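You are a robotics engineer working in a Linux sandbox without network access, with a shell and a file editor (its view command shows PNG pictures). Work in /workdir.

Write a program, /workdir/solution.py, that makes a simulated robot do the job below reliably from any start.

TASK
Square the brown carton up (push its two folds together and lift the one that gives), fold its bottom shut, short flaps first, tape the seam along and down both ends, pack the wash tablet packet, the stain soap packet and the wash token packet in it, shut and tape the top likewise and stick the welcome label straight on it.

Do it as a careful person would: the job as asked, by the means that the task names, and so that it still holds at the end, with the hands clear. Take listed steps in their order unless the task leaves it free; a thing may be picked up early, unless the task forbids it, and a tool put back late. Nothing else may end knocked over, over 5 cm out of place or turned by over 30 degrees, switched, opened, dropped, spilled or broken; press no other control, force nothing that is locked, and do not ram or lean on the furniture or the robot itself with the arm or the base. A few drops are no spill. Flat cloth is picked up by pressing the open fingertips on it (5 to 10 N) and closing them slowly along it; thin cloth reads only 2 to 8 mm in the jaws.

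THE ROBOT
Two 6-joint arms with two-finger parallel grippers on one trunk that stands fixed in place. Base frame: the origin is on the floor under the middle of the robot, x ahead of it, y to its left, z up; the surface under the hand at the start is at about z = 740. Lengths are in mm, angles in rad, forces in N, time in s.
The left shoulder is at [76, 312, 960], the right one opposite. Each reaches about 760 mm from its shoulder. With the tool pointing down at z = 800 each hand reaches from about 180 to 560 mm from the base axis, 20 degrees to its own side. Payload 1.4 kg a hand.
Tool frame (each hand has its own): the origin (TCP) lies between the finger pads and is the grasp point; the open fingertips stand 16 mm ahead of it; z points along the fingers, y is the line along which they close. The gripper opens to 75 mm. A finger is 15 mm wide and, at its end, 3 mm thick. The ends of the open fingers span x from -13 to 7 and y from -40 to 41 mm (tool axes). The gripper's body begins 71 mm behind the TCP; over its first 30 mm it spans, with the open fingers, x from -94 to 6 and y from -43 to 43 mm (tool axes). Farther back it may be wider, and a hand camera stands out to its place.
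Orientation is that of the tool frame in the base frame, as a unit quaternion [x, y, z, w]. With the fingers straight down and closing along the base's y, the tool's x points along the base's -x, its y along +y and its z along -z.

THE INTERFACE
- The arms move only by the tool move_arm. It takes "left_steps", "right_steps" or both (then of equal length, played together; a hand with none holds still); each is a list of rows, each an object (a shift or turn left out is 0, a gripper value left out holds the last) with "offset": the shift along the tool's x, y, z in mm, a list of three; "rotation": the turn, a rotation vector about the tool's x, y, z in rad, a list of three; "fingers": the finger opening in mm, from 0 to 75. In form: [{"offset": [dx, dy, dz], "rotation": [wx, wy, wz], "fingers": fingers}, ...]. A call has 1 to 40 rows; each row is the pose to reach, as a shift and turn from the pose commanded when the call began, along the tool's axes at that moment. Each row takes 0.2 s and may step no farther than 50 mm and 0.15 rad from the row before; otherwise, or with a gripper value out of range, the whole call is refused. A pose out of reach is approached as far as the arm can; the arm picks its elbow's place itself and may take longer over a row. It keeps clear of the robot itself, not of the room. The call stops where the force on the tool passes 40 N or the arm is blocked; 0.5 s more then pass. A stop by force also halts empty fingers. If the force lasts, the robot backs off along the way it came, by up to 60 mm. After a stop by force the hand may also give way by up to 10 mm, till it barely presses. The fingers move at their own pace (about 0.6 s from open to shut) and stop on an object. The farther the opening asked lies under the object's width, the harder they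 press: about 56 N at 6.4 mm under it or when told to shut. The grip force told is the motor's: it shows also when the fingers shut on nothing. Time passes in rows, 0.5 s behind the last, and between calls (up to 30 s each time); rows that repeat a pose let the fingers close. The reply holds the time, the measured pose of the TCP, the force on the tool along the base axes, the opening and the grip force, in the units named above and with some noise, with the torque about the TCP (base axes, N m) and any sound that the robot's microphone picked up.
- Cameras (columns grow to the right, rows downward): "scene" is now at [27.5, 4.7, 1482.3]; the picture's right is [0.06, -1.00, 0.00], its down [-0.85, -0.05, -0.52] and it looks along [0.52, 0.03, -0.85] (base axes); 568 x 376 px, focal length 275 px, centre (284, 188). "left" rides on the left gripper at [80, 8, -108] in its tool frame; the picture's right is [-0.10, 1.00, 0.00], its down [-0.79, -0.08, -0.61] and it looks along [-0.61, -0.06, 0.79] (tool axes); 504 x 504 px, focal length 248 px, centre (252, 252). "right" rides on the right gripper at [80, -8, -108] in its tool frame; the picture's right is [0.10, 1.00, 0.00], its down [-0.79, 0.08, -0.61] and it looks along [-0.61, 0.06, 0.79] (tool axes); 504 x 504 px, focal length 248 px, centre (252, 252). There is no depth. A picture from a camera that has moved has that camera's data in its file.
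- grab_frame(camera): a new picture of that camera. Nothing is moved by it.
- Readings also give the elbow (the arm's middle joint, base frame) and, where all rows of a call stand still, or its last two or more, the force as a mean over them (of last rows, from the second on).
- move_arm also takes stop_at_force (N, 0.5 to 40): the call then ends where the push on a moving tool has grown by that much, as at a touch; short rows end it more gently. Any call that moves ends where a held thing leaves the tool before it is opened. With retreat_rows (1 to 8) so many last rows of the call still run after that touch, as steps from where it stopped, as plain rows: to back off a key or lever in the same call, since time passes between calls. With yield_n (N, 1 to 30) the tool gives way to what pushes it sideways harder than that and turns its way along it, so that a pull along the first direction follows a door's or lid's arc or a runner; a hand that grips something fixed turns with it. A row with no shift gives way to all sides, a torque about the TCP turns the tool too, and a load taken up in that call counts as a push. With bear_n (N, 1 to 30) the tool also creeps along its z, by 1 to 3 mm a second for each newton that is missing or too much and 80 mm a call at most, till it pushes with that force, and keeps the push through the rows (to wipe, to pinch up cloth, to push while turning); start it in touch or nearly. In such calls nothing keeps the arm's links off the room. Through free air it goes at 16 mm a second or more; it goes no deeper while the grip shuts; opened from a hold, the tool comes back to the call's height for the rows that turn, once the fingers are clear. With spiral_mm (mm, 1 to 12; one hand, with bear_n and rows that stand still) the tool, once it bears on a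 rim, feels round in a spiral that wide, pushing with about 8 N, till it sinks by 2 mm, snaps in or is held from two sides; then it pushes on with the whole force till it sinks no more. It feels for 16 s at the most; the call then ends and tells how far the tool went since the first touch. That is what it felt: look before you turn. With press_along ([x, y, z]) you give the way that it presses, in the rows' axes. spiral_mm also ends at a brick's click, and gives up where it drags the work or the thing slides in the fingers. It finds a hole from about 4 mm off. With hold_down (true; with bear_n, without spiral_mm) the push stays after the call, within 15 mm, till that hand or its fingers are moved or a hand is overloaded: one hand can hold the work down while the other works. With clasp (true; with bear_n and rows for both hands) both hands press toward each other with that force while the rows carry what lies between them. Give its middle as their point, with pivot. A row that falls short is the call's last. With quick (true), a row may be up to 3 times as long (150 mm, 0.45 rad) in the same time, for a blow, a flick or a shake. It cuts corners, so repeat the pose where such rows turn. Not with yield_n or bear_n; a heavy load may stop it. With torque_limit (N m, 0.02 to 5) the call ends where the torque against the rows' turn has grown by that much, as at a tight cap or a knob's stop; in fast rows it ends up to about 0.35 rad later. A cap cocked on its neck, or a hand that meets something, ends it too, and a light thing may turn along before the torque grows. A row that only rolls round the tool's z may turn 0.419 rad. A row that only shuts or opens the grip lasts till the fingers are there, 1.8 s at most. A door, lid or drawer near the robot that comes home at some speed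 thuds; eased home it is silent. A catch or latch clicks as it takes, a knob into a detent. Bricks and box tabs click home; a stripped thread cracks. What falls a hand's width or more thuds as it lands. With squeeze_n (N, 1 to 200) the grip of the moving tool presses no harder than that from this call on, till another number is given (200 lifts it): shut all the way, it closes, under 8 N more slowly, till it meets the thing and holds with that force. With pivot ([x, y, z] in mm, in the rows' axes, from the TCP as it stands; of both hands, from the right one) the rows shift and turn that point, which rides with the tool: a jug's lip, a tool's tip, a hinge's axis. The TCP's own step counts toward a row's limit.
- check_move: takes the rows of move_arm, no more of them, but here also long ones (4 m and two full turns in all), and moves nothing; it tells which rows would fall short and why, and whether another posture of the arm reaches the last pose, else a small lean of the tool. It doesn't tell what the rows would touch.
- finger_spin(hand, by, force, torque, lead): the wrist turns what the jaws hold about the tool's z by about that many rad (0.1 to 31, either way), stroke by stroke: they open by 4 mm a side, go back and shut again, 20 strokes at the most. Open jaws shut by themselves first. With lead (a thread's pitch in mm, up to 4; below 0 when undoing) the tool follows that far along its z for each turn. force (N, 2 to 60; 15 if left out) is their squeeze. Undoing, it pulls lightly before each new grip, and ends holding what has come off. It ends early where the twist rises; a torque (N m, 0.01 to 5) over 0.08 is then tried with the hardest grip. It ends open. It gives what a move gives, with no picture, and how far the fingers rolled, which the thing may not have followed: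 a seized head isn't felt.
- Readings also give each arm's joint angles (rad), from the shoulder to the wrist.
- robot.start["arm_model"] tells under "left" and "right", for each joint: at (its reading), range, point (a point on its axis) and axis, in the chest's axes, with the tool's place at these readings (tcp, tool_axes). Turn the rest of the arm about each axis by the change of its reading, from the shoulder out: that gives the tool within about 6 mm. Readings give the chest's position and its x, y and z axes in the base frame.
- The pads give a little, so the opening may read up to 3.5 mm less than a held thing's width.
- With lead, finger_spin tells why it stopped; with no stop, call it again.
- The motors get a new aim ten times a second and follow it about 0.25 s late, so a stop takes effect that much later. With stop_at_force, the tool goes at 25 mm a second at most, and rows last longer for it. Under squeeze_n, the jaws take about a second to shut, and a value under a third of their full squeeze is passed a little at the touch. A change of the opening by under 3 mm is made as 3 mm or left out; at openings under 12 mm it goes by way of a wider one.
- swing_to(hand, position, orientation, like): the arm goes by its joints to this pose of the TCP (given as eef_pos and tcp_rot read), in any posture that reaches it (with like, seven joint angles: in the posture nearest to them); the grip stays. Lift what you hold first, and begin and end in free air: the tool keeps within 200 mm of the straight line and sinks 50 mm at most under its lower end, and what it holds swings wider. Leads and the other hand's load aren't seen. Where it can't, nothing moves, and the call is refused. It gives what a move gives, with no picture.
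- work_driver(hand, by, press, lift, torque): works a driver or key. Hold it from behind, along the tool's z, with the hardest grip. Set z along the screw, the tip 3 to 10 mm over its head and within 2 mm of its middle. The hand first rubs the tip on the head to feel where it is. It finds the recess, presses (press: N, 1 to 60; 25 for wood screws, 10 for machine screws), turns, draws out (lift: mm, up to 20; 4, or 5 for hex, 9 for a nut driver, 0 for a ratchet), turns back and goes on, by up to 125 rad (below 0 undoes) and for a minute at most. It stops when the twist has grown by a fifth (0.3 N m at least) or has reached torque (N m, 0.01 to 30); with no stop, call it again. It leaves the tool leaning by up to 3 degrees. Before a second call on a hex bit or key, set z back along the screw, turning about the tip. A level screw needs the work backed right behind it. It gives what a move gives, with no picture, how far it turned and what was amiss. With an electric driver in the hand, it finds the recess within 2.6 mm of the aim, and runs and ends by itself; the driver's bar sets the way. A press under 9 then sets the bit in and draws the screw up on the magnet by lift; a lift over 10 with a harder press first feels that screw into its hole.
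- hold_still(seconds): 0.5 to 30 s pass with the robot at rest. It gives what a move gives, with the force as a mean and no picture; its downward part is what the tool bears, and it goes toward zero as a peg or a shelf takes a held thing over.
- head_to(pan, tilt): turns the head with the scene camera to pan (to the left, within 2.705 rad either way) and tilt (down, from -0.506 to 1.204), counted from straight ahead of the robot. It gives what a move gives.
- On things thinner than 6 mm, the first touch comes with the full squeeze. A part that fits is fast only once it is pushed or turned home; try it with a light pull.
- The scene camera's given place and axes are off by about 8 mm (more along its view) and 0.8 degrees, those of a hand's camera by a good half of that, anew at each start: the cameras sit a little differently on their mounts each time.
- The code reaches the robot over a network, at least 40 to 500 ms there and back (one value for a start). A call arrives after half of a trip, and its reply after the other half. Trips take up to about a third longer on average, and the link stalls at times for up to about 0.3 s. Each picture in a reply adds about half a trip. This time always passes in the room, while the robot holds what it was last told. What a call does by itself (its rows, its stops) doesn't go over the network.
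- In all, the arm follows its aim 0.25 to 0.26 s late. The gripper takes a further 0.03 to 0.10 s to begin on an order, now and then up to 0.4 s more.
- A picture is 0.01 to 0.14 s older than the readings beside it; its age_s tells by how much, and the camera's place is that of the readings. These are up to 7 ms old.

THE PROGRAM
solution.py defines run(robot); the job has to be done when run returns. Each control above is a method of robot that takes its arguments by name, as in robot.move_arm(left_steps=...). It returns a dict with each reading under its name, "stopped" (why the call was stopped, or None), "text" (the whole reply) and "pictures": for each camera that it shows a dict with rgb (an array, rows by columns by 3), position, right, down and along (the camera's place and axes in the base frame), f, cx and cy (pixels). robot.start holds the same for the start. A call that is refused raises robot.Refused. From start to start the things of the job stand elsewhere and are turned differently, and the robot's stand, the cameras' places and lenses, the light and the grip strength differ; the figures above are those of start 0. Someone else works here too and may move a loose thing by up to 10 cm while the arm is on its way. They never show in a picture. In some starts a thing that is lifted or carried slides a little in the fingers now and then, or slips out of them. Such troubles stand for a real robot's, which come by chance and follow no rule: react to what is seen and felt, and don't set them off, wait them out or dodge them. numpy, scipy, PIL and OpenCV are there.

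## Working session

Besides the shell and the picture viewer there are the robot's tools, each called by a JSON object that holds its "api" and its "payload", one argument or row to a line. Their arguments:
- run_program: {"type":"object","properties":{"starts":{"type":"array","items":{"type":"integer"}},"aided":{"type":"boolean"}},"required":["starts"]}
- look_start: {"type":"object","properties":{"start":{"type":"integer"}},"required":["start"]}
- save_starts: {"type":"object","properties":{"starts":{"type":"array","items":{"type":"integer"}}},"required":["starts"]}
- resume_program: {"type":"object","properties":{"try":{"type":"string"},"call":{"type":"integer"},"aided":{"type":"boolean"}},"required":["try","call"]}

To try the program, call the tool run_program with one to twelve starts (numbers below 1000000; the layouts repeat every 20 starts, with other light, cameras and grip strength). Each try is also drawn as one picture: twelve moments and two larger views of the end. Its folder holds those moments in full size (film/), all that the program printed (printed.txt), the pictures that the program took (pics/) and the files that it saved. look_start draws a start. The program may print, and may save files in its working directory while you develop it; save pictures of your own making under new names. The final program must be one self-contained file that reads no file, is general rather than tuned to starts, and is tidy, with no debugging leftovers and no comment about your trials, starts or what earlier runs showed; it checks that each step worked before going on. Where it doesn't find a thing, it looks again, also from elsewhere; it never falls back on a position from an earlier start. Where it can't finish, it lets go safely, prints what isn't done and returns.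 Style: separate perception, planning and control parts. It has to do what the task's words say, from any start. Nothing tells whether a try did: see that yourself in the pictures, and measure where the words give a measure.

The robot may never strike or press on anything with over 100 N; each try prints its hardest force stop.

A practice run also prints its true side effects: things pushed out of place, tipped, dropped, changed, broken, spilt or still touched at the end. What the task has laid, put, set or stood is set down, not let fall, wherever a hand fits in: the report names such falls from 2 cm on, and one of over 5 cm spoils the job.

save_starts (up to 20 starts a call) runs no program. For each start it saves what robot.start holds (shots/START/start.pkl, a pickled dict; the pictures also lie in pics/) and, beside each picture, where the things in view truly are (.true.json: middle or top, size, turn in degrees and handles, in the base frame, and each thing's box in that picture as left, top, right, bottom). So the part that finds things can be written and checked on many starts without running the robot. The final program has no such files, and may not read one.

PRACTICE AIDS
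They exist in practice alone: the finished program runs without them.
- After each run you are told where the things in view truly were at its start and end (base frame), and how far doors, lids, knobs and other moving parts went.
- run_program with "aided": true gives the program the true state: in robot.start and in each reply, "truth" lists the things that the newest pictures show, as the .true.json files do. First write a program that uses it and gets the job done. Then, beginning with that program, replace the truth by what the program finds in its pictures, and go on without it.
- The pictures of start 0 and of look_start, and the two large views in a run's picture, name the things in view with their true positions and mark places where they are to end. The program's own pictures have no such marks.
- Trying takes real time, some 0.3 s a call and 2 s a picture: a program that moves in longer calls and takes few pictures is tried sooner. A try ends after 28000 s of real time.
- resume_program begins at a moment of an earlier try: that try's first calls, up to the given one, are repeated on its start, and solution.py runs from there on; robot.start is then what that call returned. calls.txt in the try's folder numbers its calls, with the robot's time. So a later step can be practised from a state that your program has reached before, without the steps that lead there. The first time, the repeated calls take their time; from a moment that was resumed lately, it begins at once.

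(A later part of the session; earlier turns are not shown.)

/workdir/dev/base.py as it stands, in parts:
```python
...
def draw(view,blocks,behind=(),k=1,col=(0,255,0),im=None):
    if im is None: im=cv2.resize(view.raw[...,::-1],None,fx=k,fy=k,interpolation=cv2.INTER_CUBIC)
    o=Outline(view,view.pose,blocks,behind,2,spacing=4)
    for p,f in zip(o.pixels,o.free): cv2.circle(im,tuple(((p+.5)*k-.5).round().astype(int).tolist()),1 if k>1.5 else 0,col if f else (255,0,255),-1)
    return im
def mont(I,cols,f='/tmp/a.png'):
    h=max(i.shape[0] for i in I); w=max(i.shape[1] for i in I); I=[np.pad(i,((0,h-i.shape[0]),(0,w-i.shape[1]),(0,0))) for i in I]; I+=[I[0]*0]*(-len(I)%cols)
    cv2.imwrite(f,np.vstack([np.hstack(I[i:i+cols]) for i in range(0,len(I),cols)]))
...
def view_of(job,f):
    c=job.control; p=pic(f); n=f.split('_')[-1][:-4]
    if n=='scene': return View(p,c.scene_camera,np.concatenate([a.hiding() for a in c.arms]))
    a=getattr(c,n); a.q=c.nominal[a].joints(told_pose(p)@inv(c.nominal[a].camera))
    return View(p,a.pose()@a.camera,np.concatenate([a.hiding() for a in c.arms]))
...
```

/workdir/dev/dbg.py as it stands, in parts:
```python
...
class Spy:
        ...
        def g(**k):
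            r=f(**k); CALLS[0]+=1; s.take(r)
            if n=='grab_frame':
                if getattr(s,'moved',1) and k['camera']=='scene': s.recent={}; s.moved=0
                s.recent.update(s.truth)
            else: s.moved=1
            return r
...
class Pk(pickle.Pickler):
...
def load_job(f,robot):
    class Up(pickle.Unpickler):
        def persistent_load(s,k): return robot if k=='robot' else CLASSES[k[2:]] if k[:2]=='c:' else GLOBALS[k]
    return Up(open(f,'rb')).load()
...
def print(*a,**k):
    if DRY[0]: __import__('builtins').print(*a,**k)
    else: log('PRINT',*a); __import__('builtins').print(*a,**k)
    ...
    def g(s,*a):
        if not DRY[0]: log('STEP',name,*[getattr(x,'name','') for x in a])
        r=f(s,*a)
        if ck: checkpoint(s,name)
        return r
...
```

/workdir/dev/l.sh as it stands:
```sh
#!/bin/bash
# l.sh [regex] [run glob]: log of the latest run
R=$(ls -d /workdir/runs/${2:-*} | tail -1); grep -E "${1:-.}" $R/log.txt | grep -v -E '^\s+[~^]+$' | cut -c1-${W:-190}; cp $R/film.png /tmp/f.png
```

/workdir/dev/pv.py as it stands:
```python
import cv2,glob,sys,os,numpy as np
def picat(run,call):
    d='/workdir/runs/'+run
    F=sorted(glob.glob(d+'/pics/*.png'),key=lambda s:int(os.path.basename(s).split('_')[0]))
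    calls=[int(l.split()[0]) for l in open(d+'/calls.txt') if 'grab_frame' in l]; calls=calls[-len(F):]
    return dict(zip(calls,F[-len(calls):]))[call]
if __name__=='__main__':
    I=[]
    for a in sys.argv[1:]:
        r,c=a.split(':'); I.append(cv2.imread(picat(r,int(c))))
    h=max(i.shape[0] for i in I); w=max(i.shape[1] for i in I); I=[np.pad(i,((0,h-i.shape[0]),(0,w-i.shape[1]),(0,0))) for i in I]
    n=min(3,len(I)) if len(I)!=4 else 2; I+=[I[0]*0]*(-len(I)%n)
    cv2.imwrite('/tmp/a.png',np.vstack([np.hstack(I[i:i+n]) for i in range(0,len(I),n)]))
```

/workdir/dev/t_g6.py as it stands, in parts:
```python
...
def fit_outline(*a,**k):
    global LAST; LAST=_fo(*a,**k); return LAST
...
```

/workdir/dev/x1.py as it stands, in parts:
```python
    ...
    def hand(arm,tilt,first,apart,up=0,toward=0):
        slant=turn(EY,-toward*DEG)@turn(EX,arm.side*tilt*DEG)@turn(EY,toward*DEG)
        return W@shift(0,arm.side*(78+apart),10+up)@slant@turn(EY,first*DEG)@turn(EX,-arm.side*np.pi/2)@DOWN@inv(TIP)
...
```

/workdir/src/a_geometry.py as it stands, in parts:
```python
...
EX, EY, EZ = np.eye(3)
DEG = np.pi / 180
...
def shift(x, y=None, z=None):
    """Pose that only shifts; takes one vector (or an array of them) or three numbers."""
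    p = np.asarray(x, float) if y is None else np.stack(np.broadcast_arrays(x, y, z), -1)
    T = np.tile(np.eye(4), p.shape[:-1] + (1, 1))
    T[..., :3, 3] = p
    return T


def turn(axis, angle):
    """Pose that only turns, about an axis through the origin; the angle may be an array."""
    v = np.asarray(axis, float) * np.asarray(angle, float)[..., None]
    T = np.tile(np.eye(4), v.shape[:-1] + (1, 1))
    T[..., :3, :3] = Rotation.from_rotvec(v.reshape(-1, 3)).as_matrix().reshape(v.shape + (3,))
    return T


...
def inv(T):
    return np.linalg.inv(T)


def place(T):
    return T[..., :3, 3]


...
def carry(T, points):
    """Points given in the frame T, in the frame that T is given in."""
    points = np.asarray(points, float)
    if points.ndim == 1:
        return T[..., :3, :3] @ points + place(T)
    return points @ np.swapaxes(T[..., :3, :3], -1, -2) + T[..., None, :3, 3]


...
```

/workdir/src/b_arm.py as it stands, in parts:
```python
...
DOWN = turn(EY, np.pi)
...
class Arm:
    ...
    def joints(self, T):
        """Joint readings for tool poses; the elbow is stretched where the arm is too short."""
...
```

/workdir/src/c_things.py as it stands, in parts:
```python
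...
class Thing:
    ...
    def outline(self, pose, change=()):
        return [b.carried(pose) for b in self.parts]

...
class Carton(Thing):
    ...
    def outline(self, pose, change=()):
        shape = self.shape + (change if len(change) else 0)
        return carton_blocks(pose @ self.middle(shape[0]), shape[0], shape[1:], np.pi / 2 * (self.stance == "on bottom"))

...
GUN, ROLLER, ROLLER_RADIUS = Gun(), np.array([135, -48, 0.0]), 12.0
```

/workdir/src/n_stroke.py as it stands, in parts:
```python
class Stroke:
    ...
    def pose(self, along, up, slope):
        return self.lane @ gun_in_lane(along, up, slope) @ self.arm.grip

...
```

View /workdir/runs/105_start42/film.png

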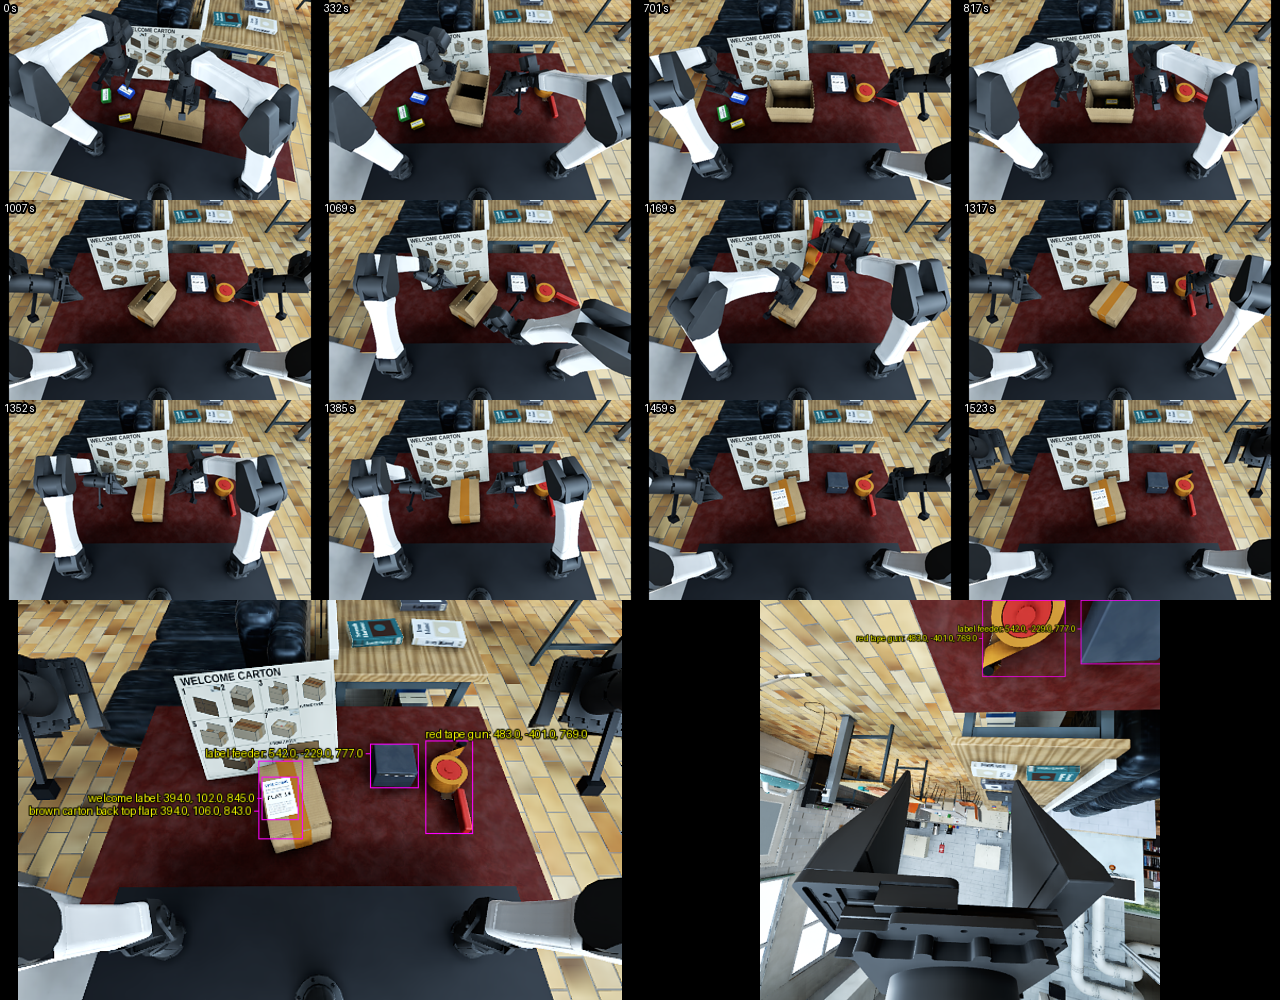

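```bash
cd /workdir/dev; sed -n 2256p ../solution.py; W=150 ./l.sh "." 105_start42 | sed -n '/STEP fold the top/,/STEP fetch_gun/p' | grep -v "^   #.*w 0.0 m" | cut -c1-150 | grep -E "STEP|SEE|HALT|====" | head -50; W=150 ./l.sh "." 105_start42 | grep -B22 -m1 "HALT.*blocked"
```

```text
            control.follow(squeezing(some), 12, 0.08)
==== STEP fold the top shut #492
STEP fold_short_flaps
SEE #498 carton 1.80 [369  49 -91] [86  1  1  0 -1] err [-8.5  6.   0.3] z792 W87 FB=90 LB=90 RB=90
   HALT stopped in row 5 (left hand): the held thing left the tool; the commanded pose is now the measured one gap 63
   HALT stopped in row 1 (right hand): the held thing left the tool; the commanded pose is now the measured one gap 69
   HALT stopped in row 1 (left hand): the held thing left the tool; the commanded pose is now the measured one gap 72
SEE #514 carton 1.80 [371  50 -92] [87  2 95 -3 95] err [-6.9  5.   0.7] z792 W87 LT=93 RB=90 RT=93
STEP turn_by_flap 
SEE #518 carton 1.96 [373  50 -93] [87  0 94 -2 97] err [-5.1  5.7  0.1] z792 W87 BB=90 FB=90 LB=90 LT=93 RT=93
SEE #531 carton 1.64 [398  24 -30] [88 -2 94 -2 95] err [-7.5  3.9  0.9] z792 W87 BB=90 FB=90 LT=93 RT=93
STEP fold_long_flap left
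SEE #537 carton 1.70 [399  28 -30] [88 -2 94 -4 95] err [-6.1  7.5  0.8] z792 W87 BB=90 FB=90 LB=90 LT=93 RT=93
SEE #561 carton 1.72 [399  29 -30] [88 46 94  2 95] err [-5.3  8.5  0.1] z792 W87 BB=90 BT=46 FB=90 LB=90 LT=93 RT=93
STEP fold_long_flap right
SEE #568 carton 1.86 [396  24 -30] [88 46 94  0 95] err [-8.4  3.4  0.7] z792 W87 BB=90 BT=46 LB=90 LT=93 RT=93
SEE #590 carton 1.79 [402  30 -34] [87 47 93 47 95] err [-7.5  2.5  0.3] z792 W87 BB=90 BT=46 FT=47 LB=90 LT=93 RT=93
==== STEP tape the top #592
STEP shift_shut 
STEP clasp  
SEE #598 carton 1.69 [406  32 -34] [86 47 94 51 96] err [-3.7  4.6  0.3] z792 W87 BB=90 BT=46 FT=47 LB=90 LT=93 RT=93
SEE #609 carton 1.63 [407  34 -33] [85 48 95 51 96] err [-1.7  4.7  1. ] z792 W87 BB=90 BT=46 FT=47 LB=90 LT=93 RT=93
STEP shift_shut 
STEP clasp  
SEE #615 carton 1.73 [404  34 -33] [86 48 95 51 96] err [-3.9  5.   0.6] z792 W87 BB=90 BT=46 FT=47 LB=90 LT=93 RT=93
   HALT stopped in row 2 (right hand): the arm was blocked; the commanded pose is now the measured one gap 90
STEP recover
SEE #628 carton 1.70 [395  36 -34] [88 49 94 50 96] err [-7.2  3.   0.3] z792 W87 BB=90 BT=46 FT=47 LB=90 LT=93 RT=93
STEP shift_shut 
STEP clasp  
SEE #634 carton 1.76 [395  38 -35] [86 48 93 50 95] err [-7.4  5.2 -0.5] z792 W87 BB=90 BT=46 FT=47 LB=90 LT=93 RT=93
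   HALT stopped in row 2 (right hand): the arm was blocked; the commanded pose is now the measured one gap 90
STEP recover
SEE #648 carton 1.72 [401  42 -35] [88 49 93 49 95] err [-6.7  5.6  1.1] z792 W87 BB=90 BT=46 FT=47 LB=90 LT=93 RT=93
STEP shift_shut 
STEP clasp  
SEE #654 carton 1.80 [399  41 -37] [86 47 92 49 94] err [-7.9  5.  -0.2] z792 W87 BB=90 BT=46 FT=47 LB=90 LT=93 RT=93
SEE #665 carton 1.64 [401  31 -35] [86 47 93 50 95] err [-2.6  4.1  0.5] z792 W87 BB=90 BT=46 FT=47 LB=90 LT=93 RT=93
STEP shift_shut 
STEP clasp  
SEE #671 carton 1.79 [398  31 -35] [87 47 93 49 95] err [-5.4  4.2 -0.1] z792 W87 BB=90 BT=46 FT=47 LB=90 LT=93 RT=93
SEE #682 carton 1.64 [400  32 -34] [86 47 94 50 96] err [-2.   3.8  0.2] z792 W87 BB=90 BT=46 FT=47 LB=90 LT=93 RT=93
STEP shift_shut 
STEP clasp  
SEE #688 carton 1.77 [397  33 -34] [87 47 94 50 96] err [-4.9  4.9  0.1] z792 W87 BB=90 BT=46 FT=47 LB=90 LT=93 RT=93
SEE #701 carton 1.64 [399  33 -33] [86 47 95 51 96] err [-2.4  3.8  0.5] z793 W87 BB=90 BT=46 FT=47 LB=90 LT=93 RT=93
STEP fetch_gun
   #605 t976 r [350 -57 813] lag [ 1  1 -2] F [0 0 0] w 0.0 m0.37
      box [408  29 146] z792 tilt0 up0 W87 BB=90 BT=46 FT=47 LB=90 LT=93 RT=93
   #606 t978 l [458 131 853] lag [-1  0 -6] F [-1  0  0] w 0.0 m0.57
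   #606 t978 r [345 -66 857] lag [ 0  0 -2] F [-1  0 -1] w 0.0 m0.37
SEE #609 carton 1.63 [407  34 -33] [85 48 95 51 96] err [-1.7  4.7  1. ] z792 W87 BB=90 BT=46 FT=47 LB=90 LT=93 RT=93
CK shift_shut 610
STEP shift_shut 
STEP clasp  
   #611 t982 l [469 129 860] lag [ 0 -1  1] F [-2  0  0] w 0.0 m0.51
   #612 t983 r [346 -62 860] lag [1 0 1] F [-1 -2  0] w 0.0 m0.41
SEE #615 carton 1.73 [404  34 -33] [86 48 95 51 96] err [-3.9  5.   0.6] z792 W87 BB=90 BT=46 FT=47 LB=90 LT=93 RT=93
   #616 t986 l [463 122 816] lag [1 0 2] F [-1  0  1] w 0.0 m0.55
   #616 t986 r [348 -53 814] lag [ 0  0 -1] F [ 0 -1  2] w 0.0 m0.40
   #617 t987 l [451 103 813] lag [ 4  3 -1] F [ 4  2 -1] w 0.0 m0.59
   #617 t987 r [360 -36 812] lag [-1 -4 -3] F [-3 -2  2] w 0.0 m0.45
      box [409  30 146] z792 tilt0 up0 W87 BB=90 BT=46 FT=47 LB=90 LT=93 RT=93
   #618 t991 l [449  99 817] lag [30 24 -9] F [6 8 0] w 0.0 m0.60
   #618 t991 r [363 -34 814] lag [-12 -52 -47] F [-6 -9  0] w 0.0 m0.45
      box [409  29 146] z792 tilt0 up0 W87 BB=90 BT=46 FT=47 LB=90 LT=93 RT=93
   #619 t993 l [443 101 816] lag [ 34  26 -17] F [-1  0  0] w 0.0 m0.56
   #619 t993 r [351 -45 807] lag [-18 -58 -61] F [0 0 1] w 0.0 m0.42
      box [399  28 146] z792 tilt0 up0 W87 BB=90 BT=46 FT=47 LB=90 LT=93 RT=93
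   HALT stopped in row 2 (right hand): the arm was blocked; the commanded pose is now the measured one gap 90
```

```bash
cd /workdir/dev; cat ../src/u_tape.py ../src/t_packets.py; W=150 ./l.sh "." 105_start24 | grep -B12 -A28 -m1 "RAISE" | grep -v "^      box" | cut -c1-130
```

```text
class TapeWork(CartonWork):
    """Taping a seam."""

    def tape_seam(self):
        """Tape the upper seam; a second strip goes over one that was heard to fail."""
        carton = self.carton
        if not self.right.holding:
            self.fold_shut()
            self.fetch_gun()
        try:
            sound = self.lay_strip() or self.lay_strip()
            self.put_back(self.right)
            self.eyes.locate(carton)
            if not seam_taped(self.eyes.views, self.scene.poses[carton] @ carton.middle()):
                raise Trouble("the tape does not cover the seam")
        except Trouble:
            carton.expect(long=(65, 25))
            raise
        if not sound:
            raise Trouble("the tape does not reach down both ends in one piece")

    def fetch_gun(self):
        """Take the gun in the grip for taping; it has to be turned round on the table for that."""
        arm, scene = self.right, self.scene
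        if self.mark([wielding_move(arm)], scene.poses[GUN], GUN) < -0.5:
            self.carry_low(arm, GUN, regrip_spot(arm, scene, self.stations.taken, functools.partial(self.carrying_mark, arm, GUN)))
            self.eyes.confirm(GUN, [arm])
        path = self.approach(GUN, lambda pose: self.ways([wielding_move(arm)], pose, GUN), GUN.opening)[arm]
        self.take(arm, GUN, path[1])
        self.control.follow({arm: path[0]}, 10)

    def return_gun(self):
        home = self.taken_from[GUN][0]
        for _ in range(3):
            if np.less(gap_between(self.scene.poses[GUN], home), (15, 0.15)).all():
                return
            self.carry_low(self.right, GUN, home)
            self.eyes.confirm(GUN, [self.right])
        raise Trouble("the tape gun is not back in its place")

    def hold_flaps_down(self):
        """Press both long flaps flat with the left hand's fingers astride the seam."""
        carton, control, arm = self.carton, self.control, self.left
        astride = taping_moves(self.arms)[1]
        path = self.approach(carton, lambda pose: self.ways([astride], facing_ahead(pose) @ carton.middle(), carton), OPEN)[arm]
        fingers = Contact(arm)
        control.settle({arm: path[0]}, 3)
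        control.follow({arm: shift(0, 0, 35) @ path[1]}, 10)
        control.follow({arm: fingers.command(shift(0, 0, 15) @ path[1], -8 * EZ)}, 6, fingers={arm: (OPEN, 50)})
        for force in (12, 12, HOLDING_FORCE):
            fingers.learn()
            control.follow({arm: fingers.command(path[1], -force * EZ)}, 6)
        carton.expect(long=(89, 2))
        self.eyes.glance(carton, [arm])

    def shift_hold(self, move):
        """Take the left hand to another hold on the carton while the roller holds it."""
        control, left = self.control, self.left
        path = move.path(facing_ahead(self.scene.poses[self.carton]) @ self.carton.middle(), self.around(self.carton))
        control.lift([left], 40)
        control.travel(left, path[0], 0, step=25)
        control.follow({left: path[1]}, 10)
        control.follow({left: left.pressing(path[1], -move.push * EZ)}, 8)

    def lay_strip(self):
        """Lay one strip up the far end, along the seam and down the near end, and cut it. Returns whether it sounded right."""
        carton, control, (left, right) = self.carton, self.control, self.arms
        self.hold_flaps_down()
        lane = facing_ahead(self.scene.poses[carton]) @ carton.middle() @ LANE
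        beside, behind = taping_moves(self.arms)[2:]
        control.travel(right, lane @ gun_in_lane(*STROKE[0]) @ right.grip, step=25)
        self.eyes.gauge_grip(right)
        stroke = Stroke(control, lane)
        for _ in range(2):
            stroke.roll(*STROKE[0])
        stroke.up_far_end()
        if not stroke.heard("rip"):
            raise Trouble("the tape does not stick")
        self.shift_hold(beside)
        for along in np.linspace(-90, 106, 12):
            stroke.roll(*on_top(along), (0, -ROLLING_FORCE))
        self.shift_hold(behind)
        along_top = stroke.heard("rip")
        stroke.down_near_end()
        sound = stroke.heard("rip") > along_top and not stroke.heard("snap")
        stroke.cut()
        control.lift([left], 50)
        control.travel(left, rest_pose(left))
        return sound

class PacketWork(CartonWork):
    """Moving the packets out of the way, and into the carton."""

    def clear_packets(self):
        for packet in sorted(set(PACKETS) & set(self.scene.poses), key=lambda packet: self.scene.poses[packet][0, 3]):
            self.park(packet)

    def park(self, packet):
        """See to it that a packet lies where the left hand can take it from above, and off the stations."""
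        for _ in range(5):
            spot = parking_spot(self.left, packet, self.scene, self.stations, functools.partial(self.carrying_mark, self.left, packet))
            if spot is None:
                self.drag_packet(packet)
            elif gap_between(spot, self.scene.poses[packet])[0] > 0:
                self.carry_low(self.left, packet, spot)
            else:
                return
            self.eyes.confirm(packet, [self.left])
        raise Trouble("the %s cannot be got out of the way" % packet.name)

    def pack(self, packet):
        """Put a packet in the carton, unless it has got there already, and see it there."""
        arm, carton = self.left, self.carton
        if packet in self.scene.poses:
            self.crosswise()
            self.lower_in(packet)
        else:
            self.control.travel(arm, self.ways([packing_move(arm, packet)], facing_right(self.scene.poses[carton]) @ carton.middle(), carton)[arm][0], 0)
        self.eyes.confirm(carton, [arm])
        if not any(shows_inside(view, packet, self.scene.poses[carton] @ carton.middle()) for view in self.eyes.views):
            self.eyes.locate(packet)
            raise Trouble("the %s is not in the carton" % packet.name)

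    def lower_in(self, packet):
        arm, control, carton = self.left, self.control, self.carton
        if self.mark([picking_move(arm, packet)], self.scene.poses[packet], packet) < -0.8:
            self.park(packet)
        path = self.approach(packet, lambda pose: self.ways([picking_move(arm, packet)], pose, packet), packet.opening)[arm]
        self.take(arm, packet, path[1])
        control.follow({arm: path[0]}, 12)
        path = self.approach(carton, lambda pose: self.ways([packing_move(arm, packet)], facing_right(pose) @ carton.middle(), carton), None)[arm]
        control.settle({arm: path[0]}, 2.5)
        control.follow({arm: path[1:-1]}, 12)
        self.set_down(arm, path[-1] @ inv(arm.grip), packet.width + 9)
        del self.scene.poses[packet]
        if packet is TABLETS:
            push = self.ways([stowing_move(arm)], facing_right(self.scene.poses[carton]) @ carton.middle(), carton)[arm]
            control.follow({arm: push[0]}, 8)
            control.grip([arm], 0)
            control.follow({arm: push[1:]}, 6)
        control.follow({arm: path[-2::-1]}, 12)

    def drag_packet(self, packet):
        arm, control = self.left, self.control
        path = self.approach(packet, lambda pose: self.ways([dragging_move(arm, packet, dragging_route(arm, packet, self.scene))], HERE, packet))[arm]
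        control.follow({arm: path[1]}, 10)
        control.follow({arm: dragging(arm, path[1:-1], 4)}, 10)
        control.lift([arm])
        self.scene.poses[packet] = shift(place(path[-2]) - place(path[1])) @ self.scene.poses[packet]


SEE #430 wash tablet packet 1.86 [461 360 108] err [-8.2  1.9 -0.4]
   #431 t667 l [461 360 761] lag [1 0 2] F [0 0 1] w 74.9 m0.57
   #432 t668 l [459 360 758] lag [-1  0  1] F [-2  1  0] w 74.9 m0.57
   #433 t669 l [461 361 759] lag [-2  2  1] F [ 3  0 -2] w 74.9 m0.57
   #434 t671 l [461 361 758] lag [-1  1  0] F [-1  1  0] w 53.1 m0.57
   #435 t673 l [457 361 824] lag [-3  1 -5] F [-2  0 -3] w 53.1 m0.52
      held err [ 8.4 -2.2 -0.6] yaw -72.0 tilt 1
   #436 t676 l [463 273 953] lag [ 65 212   2] F [-6  1 -2] w 27.2 m0.19 ('heard', 'thud')
   HALT stopped in row 6 (left hand): the held thing left the tool; the commanded pose is now the measured one gap 90
      held err [   6.8   86.9 -194.9] yaw -72.0 tilt 0
RAISE a move ended early: stopped in row 6 (left hand): the held thing left the tool; the commanded pose is now the measured one f
PRINT Trouble (pack the wash tablet packet): a move ended early: stopped in row 6 (left hand): the held thing left the tool; the c
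STEP recover
   #437 t678 r [ 382 -425 1097] lag [-3  0 -4] F [ 0 -1  1] w 0.0 m0.53
   #438 t682 l [ 391  419 1105] lag [ 2 -3 -1] F [2 1 3] w 1.0 m0.53
SEE #439 wash tablet packet 1.86 [456 359 107] err [-14.1  -0.5  -1.2]
   #440 t684 l [ 306  298 1015] lag [1 1 3] F [2 1 1] w 1.0 m0.27
   #441 t687 r [ 301 -302 1006] lag [ 0 -2 -1] F [-1  2 -1] w 0.0 m0.27
SEE #444 carton 1.82 [399  61 -91] [87 -1 -1 -1 -1] err [-11.1   0.3  -0.1] z792 W87 BB=90 FB=90 RB=90
STEP lower_in wash tablet packet
   #446 t690 l [455 357 830] lag [-1 -2  1] F [-3  0  0] w 74.9 m0.54
SEE #448 wash tablet packet 1.87 [461 362 107] err [-8.9  2.5 -0.6]
   #449 t693 l [462 361 761] lag [ 1 -1  2] F [1 0 0] w 74.9 m0.57
   #450 t694 l [462 361 759] lag [ 2 -1  3] F [-2  0  0] w 74.9 m0.57
   #451 t696 l [461 361 757] lag [ 1 -1  1] F [-1  1  0] w 53.1 m0.57
   #452 t698 l [461 361 826] lag [ 0  0 -3] F [ 0  0 -2] w 53.1 m0.51
      held err [ 8.  -2.4 -1.2] yaw -72.0 tilt 1
   #453 t701 l [397  60 948] lag [-1 -1 -3] F [-2  1 -3] w 53.1 m0.35
      held err [9.9 0.6 2.8] yaw -92.0 tilt 10
SEE #455 carton 1.96 [398  61 -91] [87 -4 -1  1  0] err [-11.5   0.5  -0.4] z792 W87 BB=90 FB=90 LB=90 RB=90
   #456 t703 l [399  62 949] lag [-2 -3 -4] F [-1  0 -3] w 53.1 m0.36
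```

```bash
cd /workdir/dev; cat ../src/n_stroke.py; W=150 ./l.sh "." 105_start24 | grep -B14 -A6 "GRIP .0. 0. 0." | grep -v "^      box" | cut -c1-130; echo; W=150 ./l.sh "." 105_start23 | sed -n '/STEP square the/,/STEP stand/p' | grep -E "SEE|STEP" | cut -c1-120
```

```text
class Stroke:
    """Leads the tape gun's roller round the carton. The roller's touches correct the lane, and the tape's sounds are counted."""

    def __init__(self, control, lane):
        self.control, self.arm, self.lane = control, control.right, lane
        self.roller = Contact(self.arm, carry(inv(self.arm.grip), ROLLER))
        self.first_sound = len(control.sounds)

    def pose(self, along, up, slope):
        return self.lane @ gun_in_lane(along, up, slope) @ self.arm.grip

    def at(self):
        return carry(inv(self.lane), self.roller.at())

    def heard(self, sound):
        return " ".join(self.control.sounds[self.first_sound:]).count(sound)

    def roll(self, along, up, slope, push=(0, 0), feel=10.0, gain=0.6):
        """Lead the roller to a place; where it pushes, it keeps to the surface that it has met."""
        goal, force = np.array([along, 0.0, up]), np.array([push[0], 0.0, push[1]])
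        normal = unit(force + 1e-9) * np.any(force)
        goal += normal * np.clip((self.at() - goal) @ normal, -feel, feel)
        self.control.follow({self.arm: self.roller.command(self.pose(goal[0], goal[2], slope), self.lane[:3, :3] @ force)}, 6)
        self.roller.learn(gain)
        if (self.at() - [along, 0, up]) @ normal > 22:
            raise Trouble("the carton gave way under the tape gun")

    def stick(self, along, up, slope, way):
        """Press the roller on an end wall until the tape is heard to stick. Returns the push to go on with."""
        before = self.heard("rip")
        self.roll(along, up, slope, (2.5 * way, 0), feel=0)
        for force in (4, 5, 6, 7):
            self.roll(along, up, slope, (force * way, 0))
            if self.heard("rip") > before:
                break
        return max(ROLLING_FORCE, force + 0.5) * way, 0

    def up_far_end(self):
        for _ in range(2):
            self.roll(-END - 20, -START_DEPTH, 95)
        push = self.stick(-END, -START_DEPTH, 95, 1)
        self.lane = self.lane @ shift(np.clip(self.at()[0] + END - 1, -15, 15), 0, 0)
        for up, slope in ((-22, 94), (-13, 92), (-5, 91)):
            self.roll(-END, up, slope, push)
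        self.roll(-END, -2, 90)
        for _ in range(3):
            self.roll(-END + 2, 17, 90)
            if self.at()[2] > 13:
                break
        for _ in range(4):
            self.roll(-102, 15, 88, (0, -1), feel=0, gain=0.8)
            if self.at()[0] > -107:
                break
        for force in (ROLLING_FORCE, 9):
            self.roll(-102, 12, 88, (0, -force))

    def down_near_end(self):
        self.lane = self.lane @ shift(0, 0, np.clip(self.at()[2] + 1 - ROLLER_RADIUS, -10, 10))
        self.roll(END - 12, 13, 40, gain=0.3)
        self.roll(END + 4, 6, 39, gain=0.5)
        for _ in range(4):
            self.roll(END + 7, -14, 38, gain=0.7)
            if self.at()[2] < -9:
                break
        push = self.stick(END, -13, 38, -1)
        for up in (-23, -33, -CUT_DEPTH, -CUT_DEPTH):
            self.roll(END, up, 38, push)

    def cut(self):
        """Tip the gun against the near end until its blade is heard to cut, and take it away."""
        before = self.heard("snap")
        for slope in range(44, 75, 6):
            self.roll(END, -CUT_DEPTH, slope, (-ROLLING_FORCE, 0))
            if self.heard("snap") > before:
                break
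        self.roll(END + 30, -38, 55)


   #628 t947 l [352  81 919] lag [ 0 -1 -2] F [1 0 0] w 74.9 m0.63
   #629 t948 l [353  81 884] lag [ 1 -1  3] F [ 3 -2  0] w 74.9 m0.69
   #630 t950 l [351  82 860] lag [ 16 -13  19] F [0 0 6] w 49.9 m0.71
   #631 t952 l [350  83 843] lag [ 25 -19  25] F [-2  1  8] w 49.6 m0.73
   #632 t953 l [351  82 843] lag [ 24 -19  25] F [ 1  0 11] w 49.6 m0.73
   #633 t954 l [349  83 841] lag [ 40 -32  39] F [ 0 -1 17] w 49.6 m0.73
SEE #635 carton 1.70 [393  62 -26] [87 87 89 90 90] err [-16.2   1.7  -0.5] z792 W87 BT=90 FB=90 FT=90 LB=90 LT=90 RT=90
   #637 t971 r [ 573   -1 1055] lag [ 1 -3  4] F [ 1  0 -2] w 21.8 m0.58
      held err [29.3 36.3 -1.2] yaw 71.0 tilt 112
GRIP [0. 0. 0.] 0.0 tilt 90.0 true 112
   #640 t972 r [ 573   -1 1055] lag [ 1 -2  4] F [ 0  0 -4] w 21.8 m0.58
      held err [29.3 36.2 -1.2] yaw 71.0 tilt 112
  roll [-150.7    1.7   25.7] [-150.   22.   92.] (0, 0) []
   #641 t972 r [ 572    1 1055] lag [ 0 -2  6] F [ 0  0 -4] w 21.8 m0.58
      held err [29.1 36.4 -1. ] yaw 71.0 tilt 112
  roll [-149.9    0.5   25.3] [-150.   22.   92.] (0, 0) []

==== STEP square the carton up #97
STEP slide_flat
SEE #103 carton 1.73 [327  51 -92] [2 0 0 0 0] err [-13.4   3.5  -0.5] z747 W2 
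SEE #109 carton 1.66 [385 161 -67] [2 0 0 0 0] err [-13.3   4.7  -0.5] z747 W2 
STEP lift_fold 
SEE #115 carton 1.81 [386 158 -67] [2 0 0 0 0] err [-12.3   1.9  -0.2] z746 W2 
SEE #140 carton 1.95 [393 162 -68] [2 0 0 0 0] err [-10.9   0.7  -0.1] z747 W2 
STEP slide_flat
STEP lift_fold 
SEE #146 carton 1.75 [390 165 -68] [3 0 0 0 0] err [-13.5   4.3  -0. ] z746 W2 
SEE #164 carton 1.94 [397 143 -66] [2 0 0 0 0] err [-11.    0.4  -0.1] z747 W2 
STEP slide_flat
SEE #169 carton 1.89 [395 146 -66] [3 0 0 0 0] err [-13.4   3.7  -0.3] z746 W2 
SEE #175 carton 1.86 [384 158 -72] [3 0 0 0 0] err [-13.5   4.9  -0.4] z747 W2 
STEP lift_fold 
SEE #181 carton 1.78 [385 157 -72] [2 0 0 0 0] err [-12.5   3.6  -0.1] z746 W2 
SEE #213 carton 1.89 [361 205 -79] [79  0  0  0  0] err [-12.4   0.6   0.2] z818 W79 
==== STEP stand the carton up #214
```

```bash
cd /workdir/dev; cat > t_gg.py <<'E'
from base import *
from pv import picat
J=load_job(sorted(glob.glob('/workdir/runs/105_start24/ck_fetch_gun_6*'))[0],None)[0]; a=J.right; g=a.grip; a.holding=None
J.left.q=J.left.joints(shift(349,83,857)@DOWN)
vr=view_of(J,picat('105_start24',639)); vs=view_of(J,picat('105_start24',638)); V=[vs,vr]; hand=a.pose()
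def slipped(x): return g@shift(x[:3])@turn(EY,x[3])
def model(x): return GUN.outline(hand@inv(slipped(x))),[shift(x[4:])@V[0].pose,V[1].pose]
for t in (0,9,-9,18,-18,27,-27):
    x,_,sh=fit_outline(V,model,[7,1,2,.1,3,3,3],t*DEG*np.eye(7)[3],tries=150); print(t,x[:3],'%.1f %.2f'%(x[3]/DEG,sh))
    if t in(0,18): mont([draw(v,model(x)[0]) for v in V],2,'/tmp/a.png')
E
python3 t_gg.py; ls /workdir/runs/105_start24/film | paste -s
```

```text
0 [ 1.2 -0.7 -0.8] 3.9 0.36
9 [ 1.3 -0.7  1.1] 2.0 0.40
-9 [-1.3 -0.7  0.7] 0.5 0.48
18 [-1.5 -0.6  0.5] 0.2 0.48
-18 [6.7 0.3 0.5] -4.8 0.44
27 [-9.   1.3 -1. ] 18.7 0.67
-27 [-0.1  0.4 -0. ] -9.8 0.38
00_0s.png	01_322s.png	02_636s.png	03_729s.png	04_851s.png	05_932s.png	06_1029s.png	07_1182s.png	08_1222s.png	09_1256s.png	10_1313s.png	11_1375s.png
```

View /tmp/a.png

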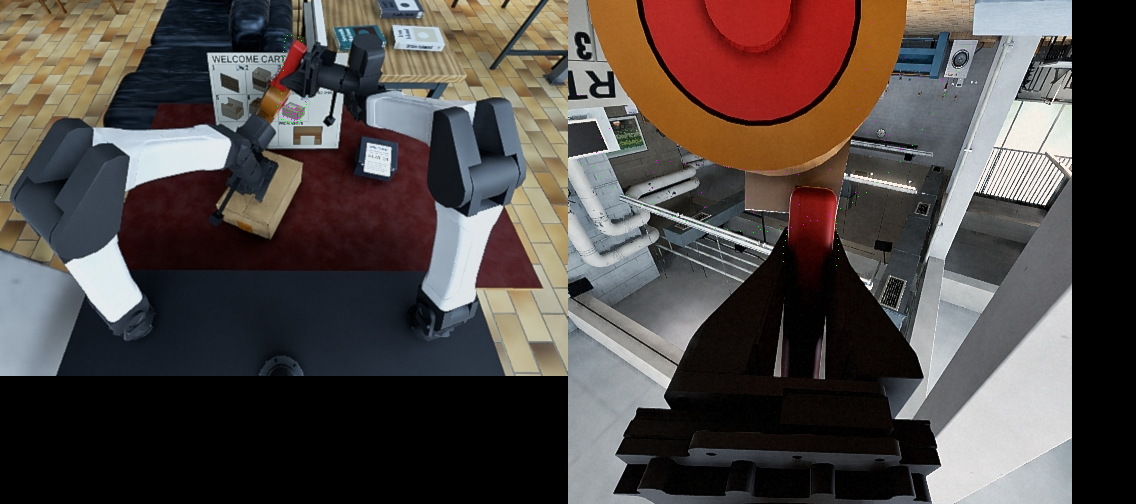

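```bash
cd /workdir/dev; cat > t_gg.py <<'E'
from base import *
from pv import picat
J=load_job(sorted(glob.glob('/workdir/runs/105_start24/ck_fetch_gun_6*'))[0],None)[0]; a=J.right; g=a.grip; a.holding=None
J.left.q=J.left.joints(shift(349,83,857)@DOWN)
vr=view_of(J,picat('105_start24',639)); vs=view_of(J,picat('105_start24',638)); V=[vs,vr]; hand=a.pose()
R=[]
for t in (0,12,24,-12,-24):
  for s in (0,20,-20):
    def slipped(x): return g@shift(x[:3]+s*EX)@turn(EY,x[3]+t*DEG)
    def model(x): return GUN.outline(hand@inv(slipped(x))),[shift(x[4:])@V[0].pose,V[1].pose]
    t0=time.time(); x,_,sh=fit_outline(V,model,[7,1,2,.1,3,3,3],tries=150); print(t,s,x[:3]+s*EX,'%.1f %.2f'%(x[3]/DEG+t,sh),'%.1fs'%(time.time()-t0),carry(hand@inv(slipped(x)),[0,0,0])-place(hand@inv(g))); R.append((sh,model(x)[0]))
mont([draw(v,max(R,key=lambda r:r[0])[1],k=1.5) for v in V],2,'/tmp/a.png')
E
python3 t_gg.py;  W=150 ./l.sh "held err|STEP|SEE.*gun" 105_start24 | sed -n '/tape the top/,/recover/p' | head -8
```

```text
0 0 [ 1.2 -0.7 -0.8] 3.9 0.36 0.1s [1.2 4.  0.9]
0 20 [17.5 -0.6  0.7] 3.8 0.41 0.1s [ 0.7  1.3 17. ]
0 -20 [-15.1  -0.3  -0.4] 8.5 0.46 0.1s [  3.7   9.5 -15.4]
12 0 [6.2 0.1 1.3] 11.3 0.44 0.1s [3.6 6.5 5.3]
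12 20 [19.5 -0.6  0.1] 10.3 0.39 0.1s [ 2.5  4.9 18.6]
12 -20 [-10.5  -0.5  -2.5] 15.7 0.53 0.1s [ 7.7 17.5 -9.5]
24 0 [-7.2  1.4 -1.6] 24.1 0.66 0.1s [12.3 22.3 -4.6]
24 20 [26.7 -0.6 -1.5] 28.5 0.29 0.1s [ 6.2 11.8 26.7]
24 -20 [-7.2  1.4 -1.6] 24.0 0.67 0.1s [12.3 22.2 -4.7]
-12 0 [ 1.1 -0.5 -0.6] -11.1 0.39 0.1s [-4.1 -7.6  3.3]
-12 20 [14.1  0.3  0.1] -15.0 0.40 0.1s [-3.2 -8.5 17.2]
-12 -20 [-9.6 -0.5  0.7] -10.9 0.31 0.1s [ -5.9 -10.3  -6.9]
-24 0 [-3.1 -0.9 -0.5] -17.5 0.48 0.1s [ -7.5 -13.2   1.5]
-24 20 [24.2 -0.2  1. ] -25.1 0.26 0.1s [ -4.1 -10.4  30.2]
-24 -20 [-17.6   0.3  -1.3] -23.0 0.42 0.1s [-11.  -22.1  -9.9]
==== STEP tape the top #614
STEP fetch_gun
SEE #618 tape gun 1.77 [ 350 -525   33] err [-11.4   0.3  -0. ]
      held err [ 9.9  0.4 -1.2] yaw 33.0 tilt 1
STEP lay_strip
STEP hold_flaps_down
      held err [29.3 36.3 -1.2] yaw 71.0 tilt 112
      held err [29.3 36.2 -1.2] yaw 71.0 tilt 112
```

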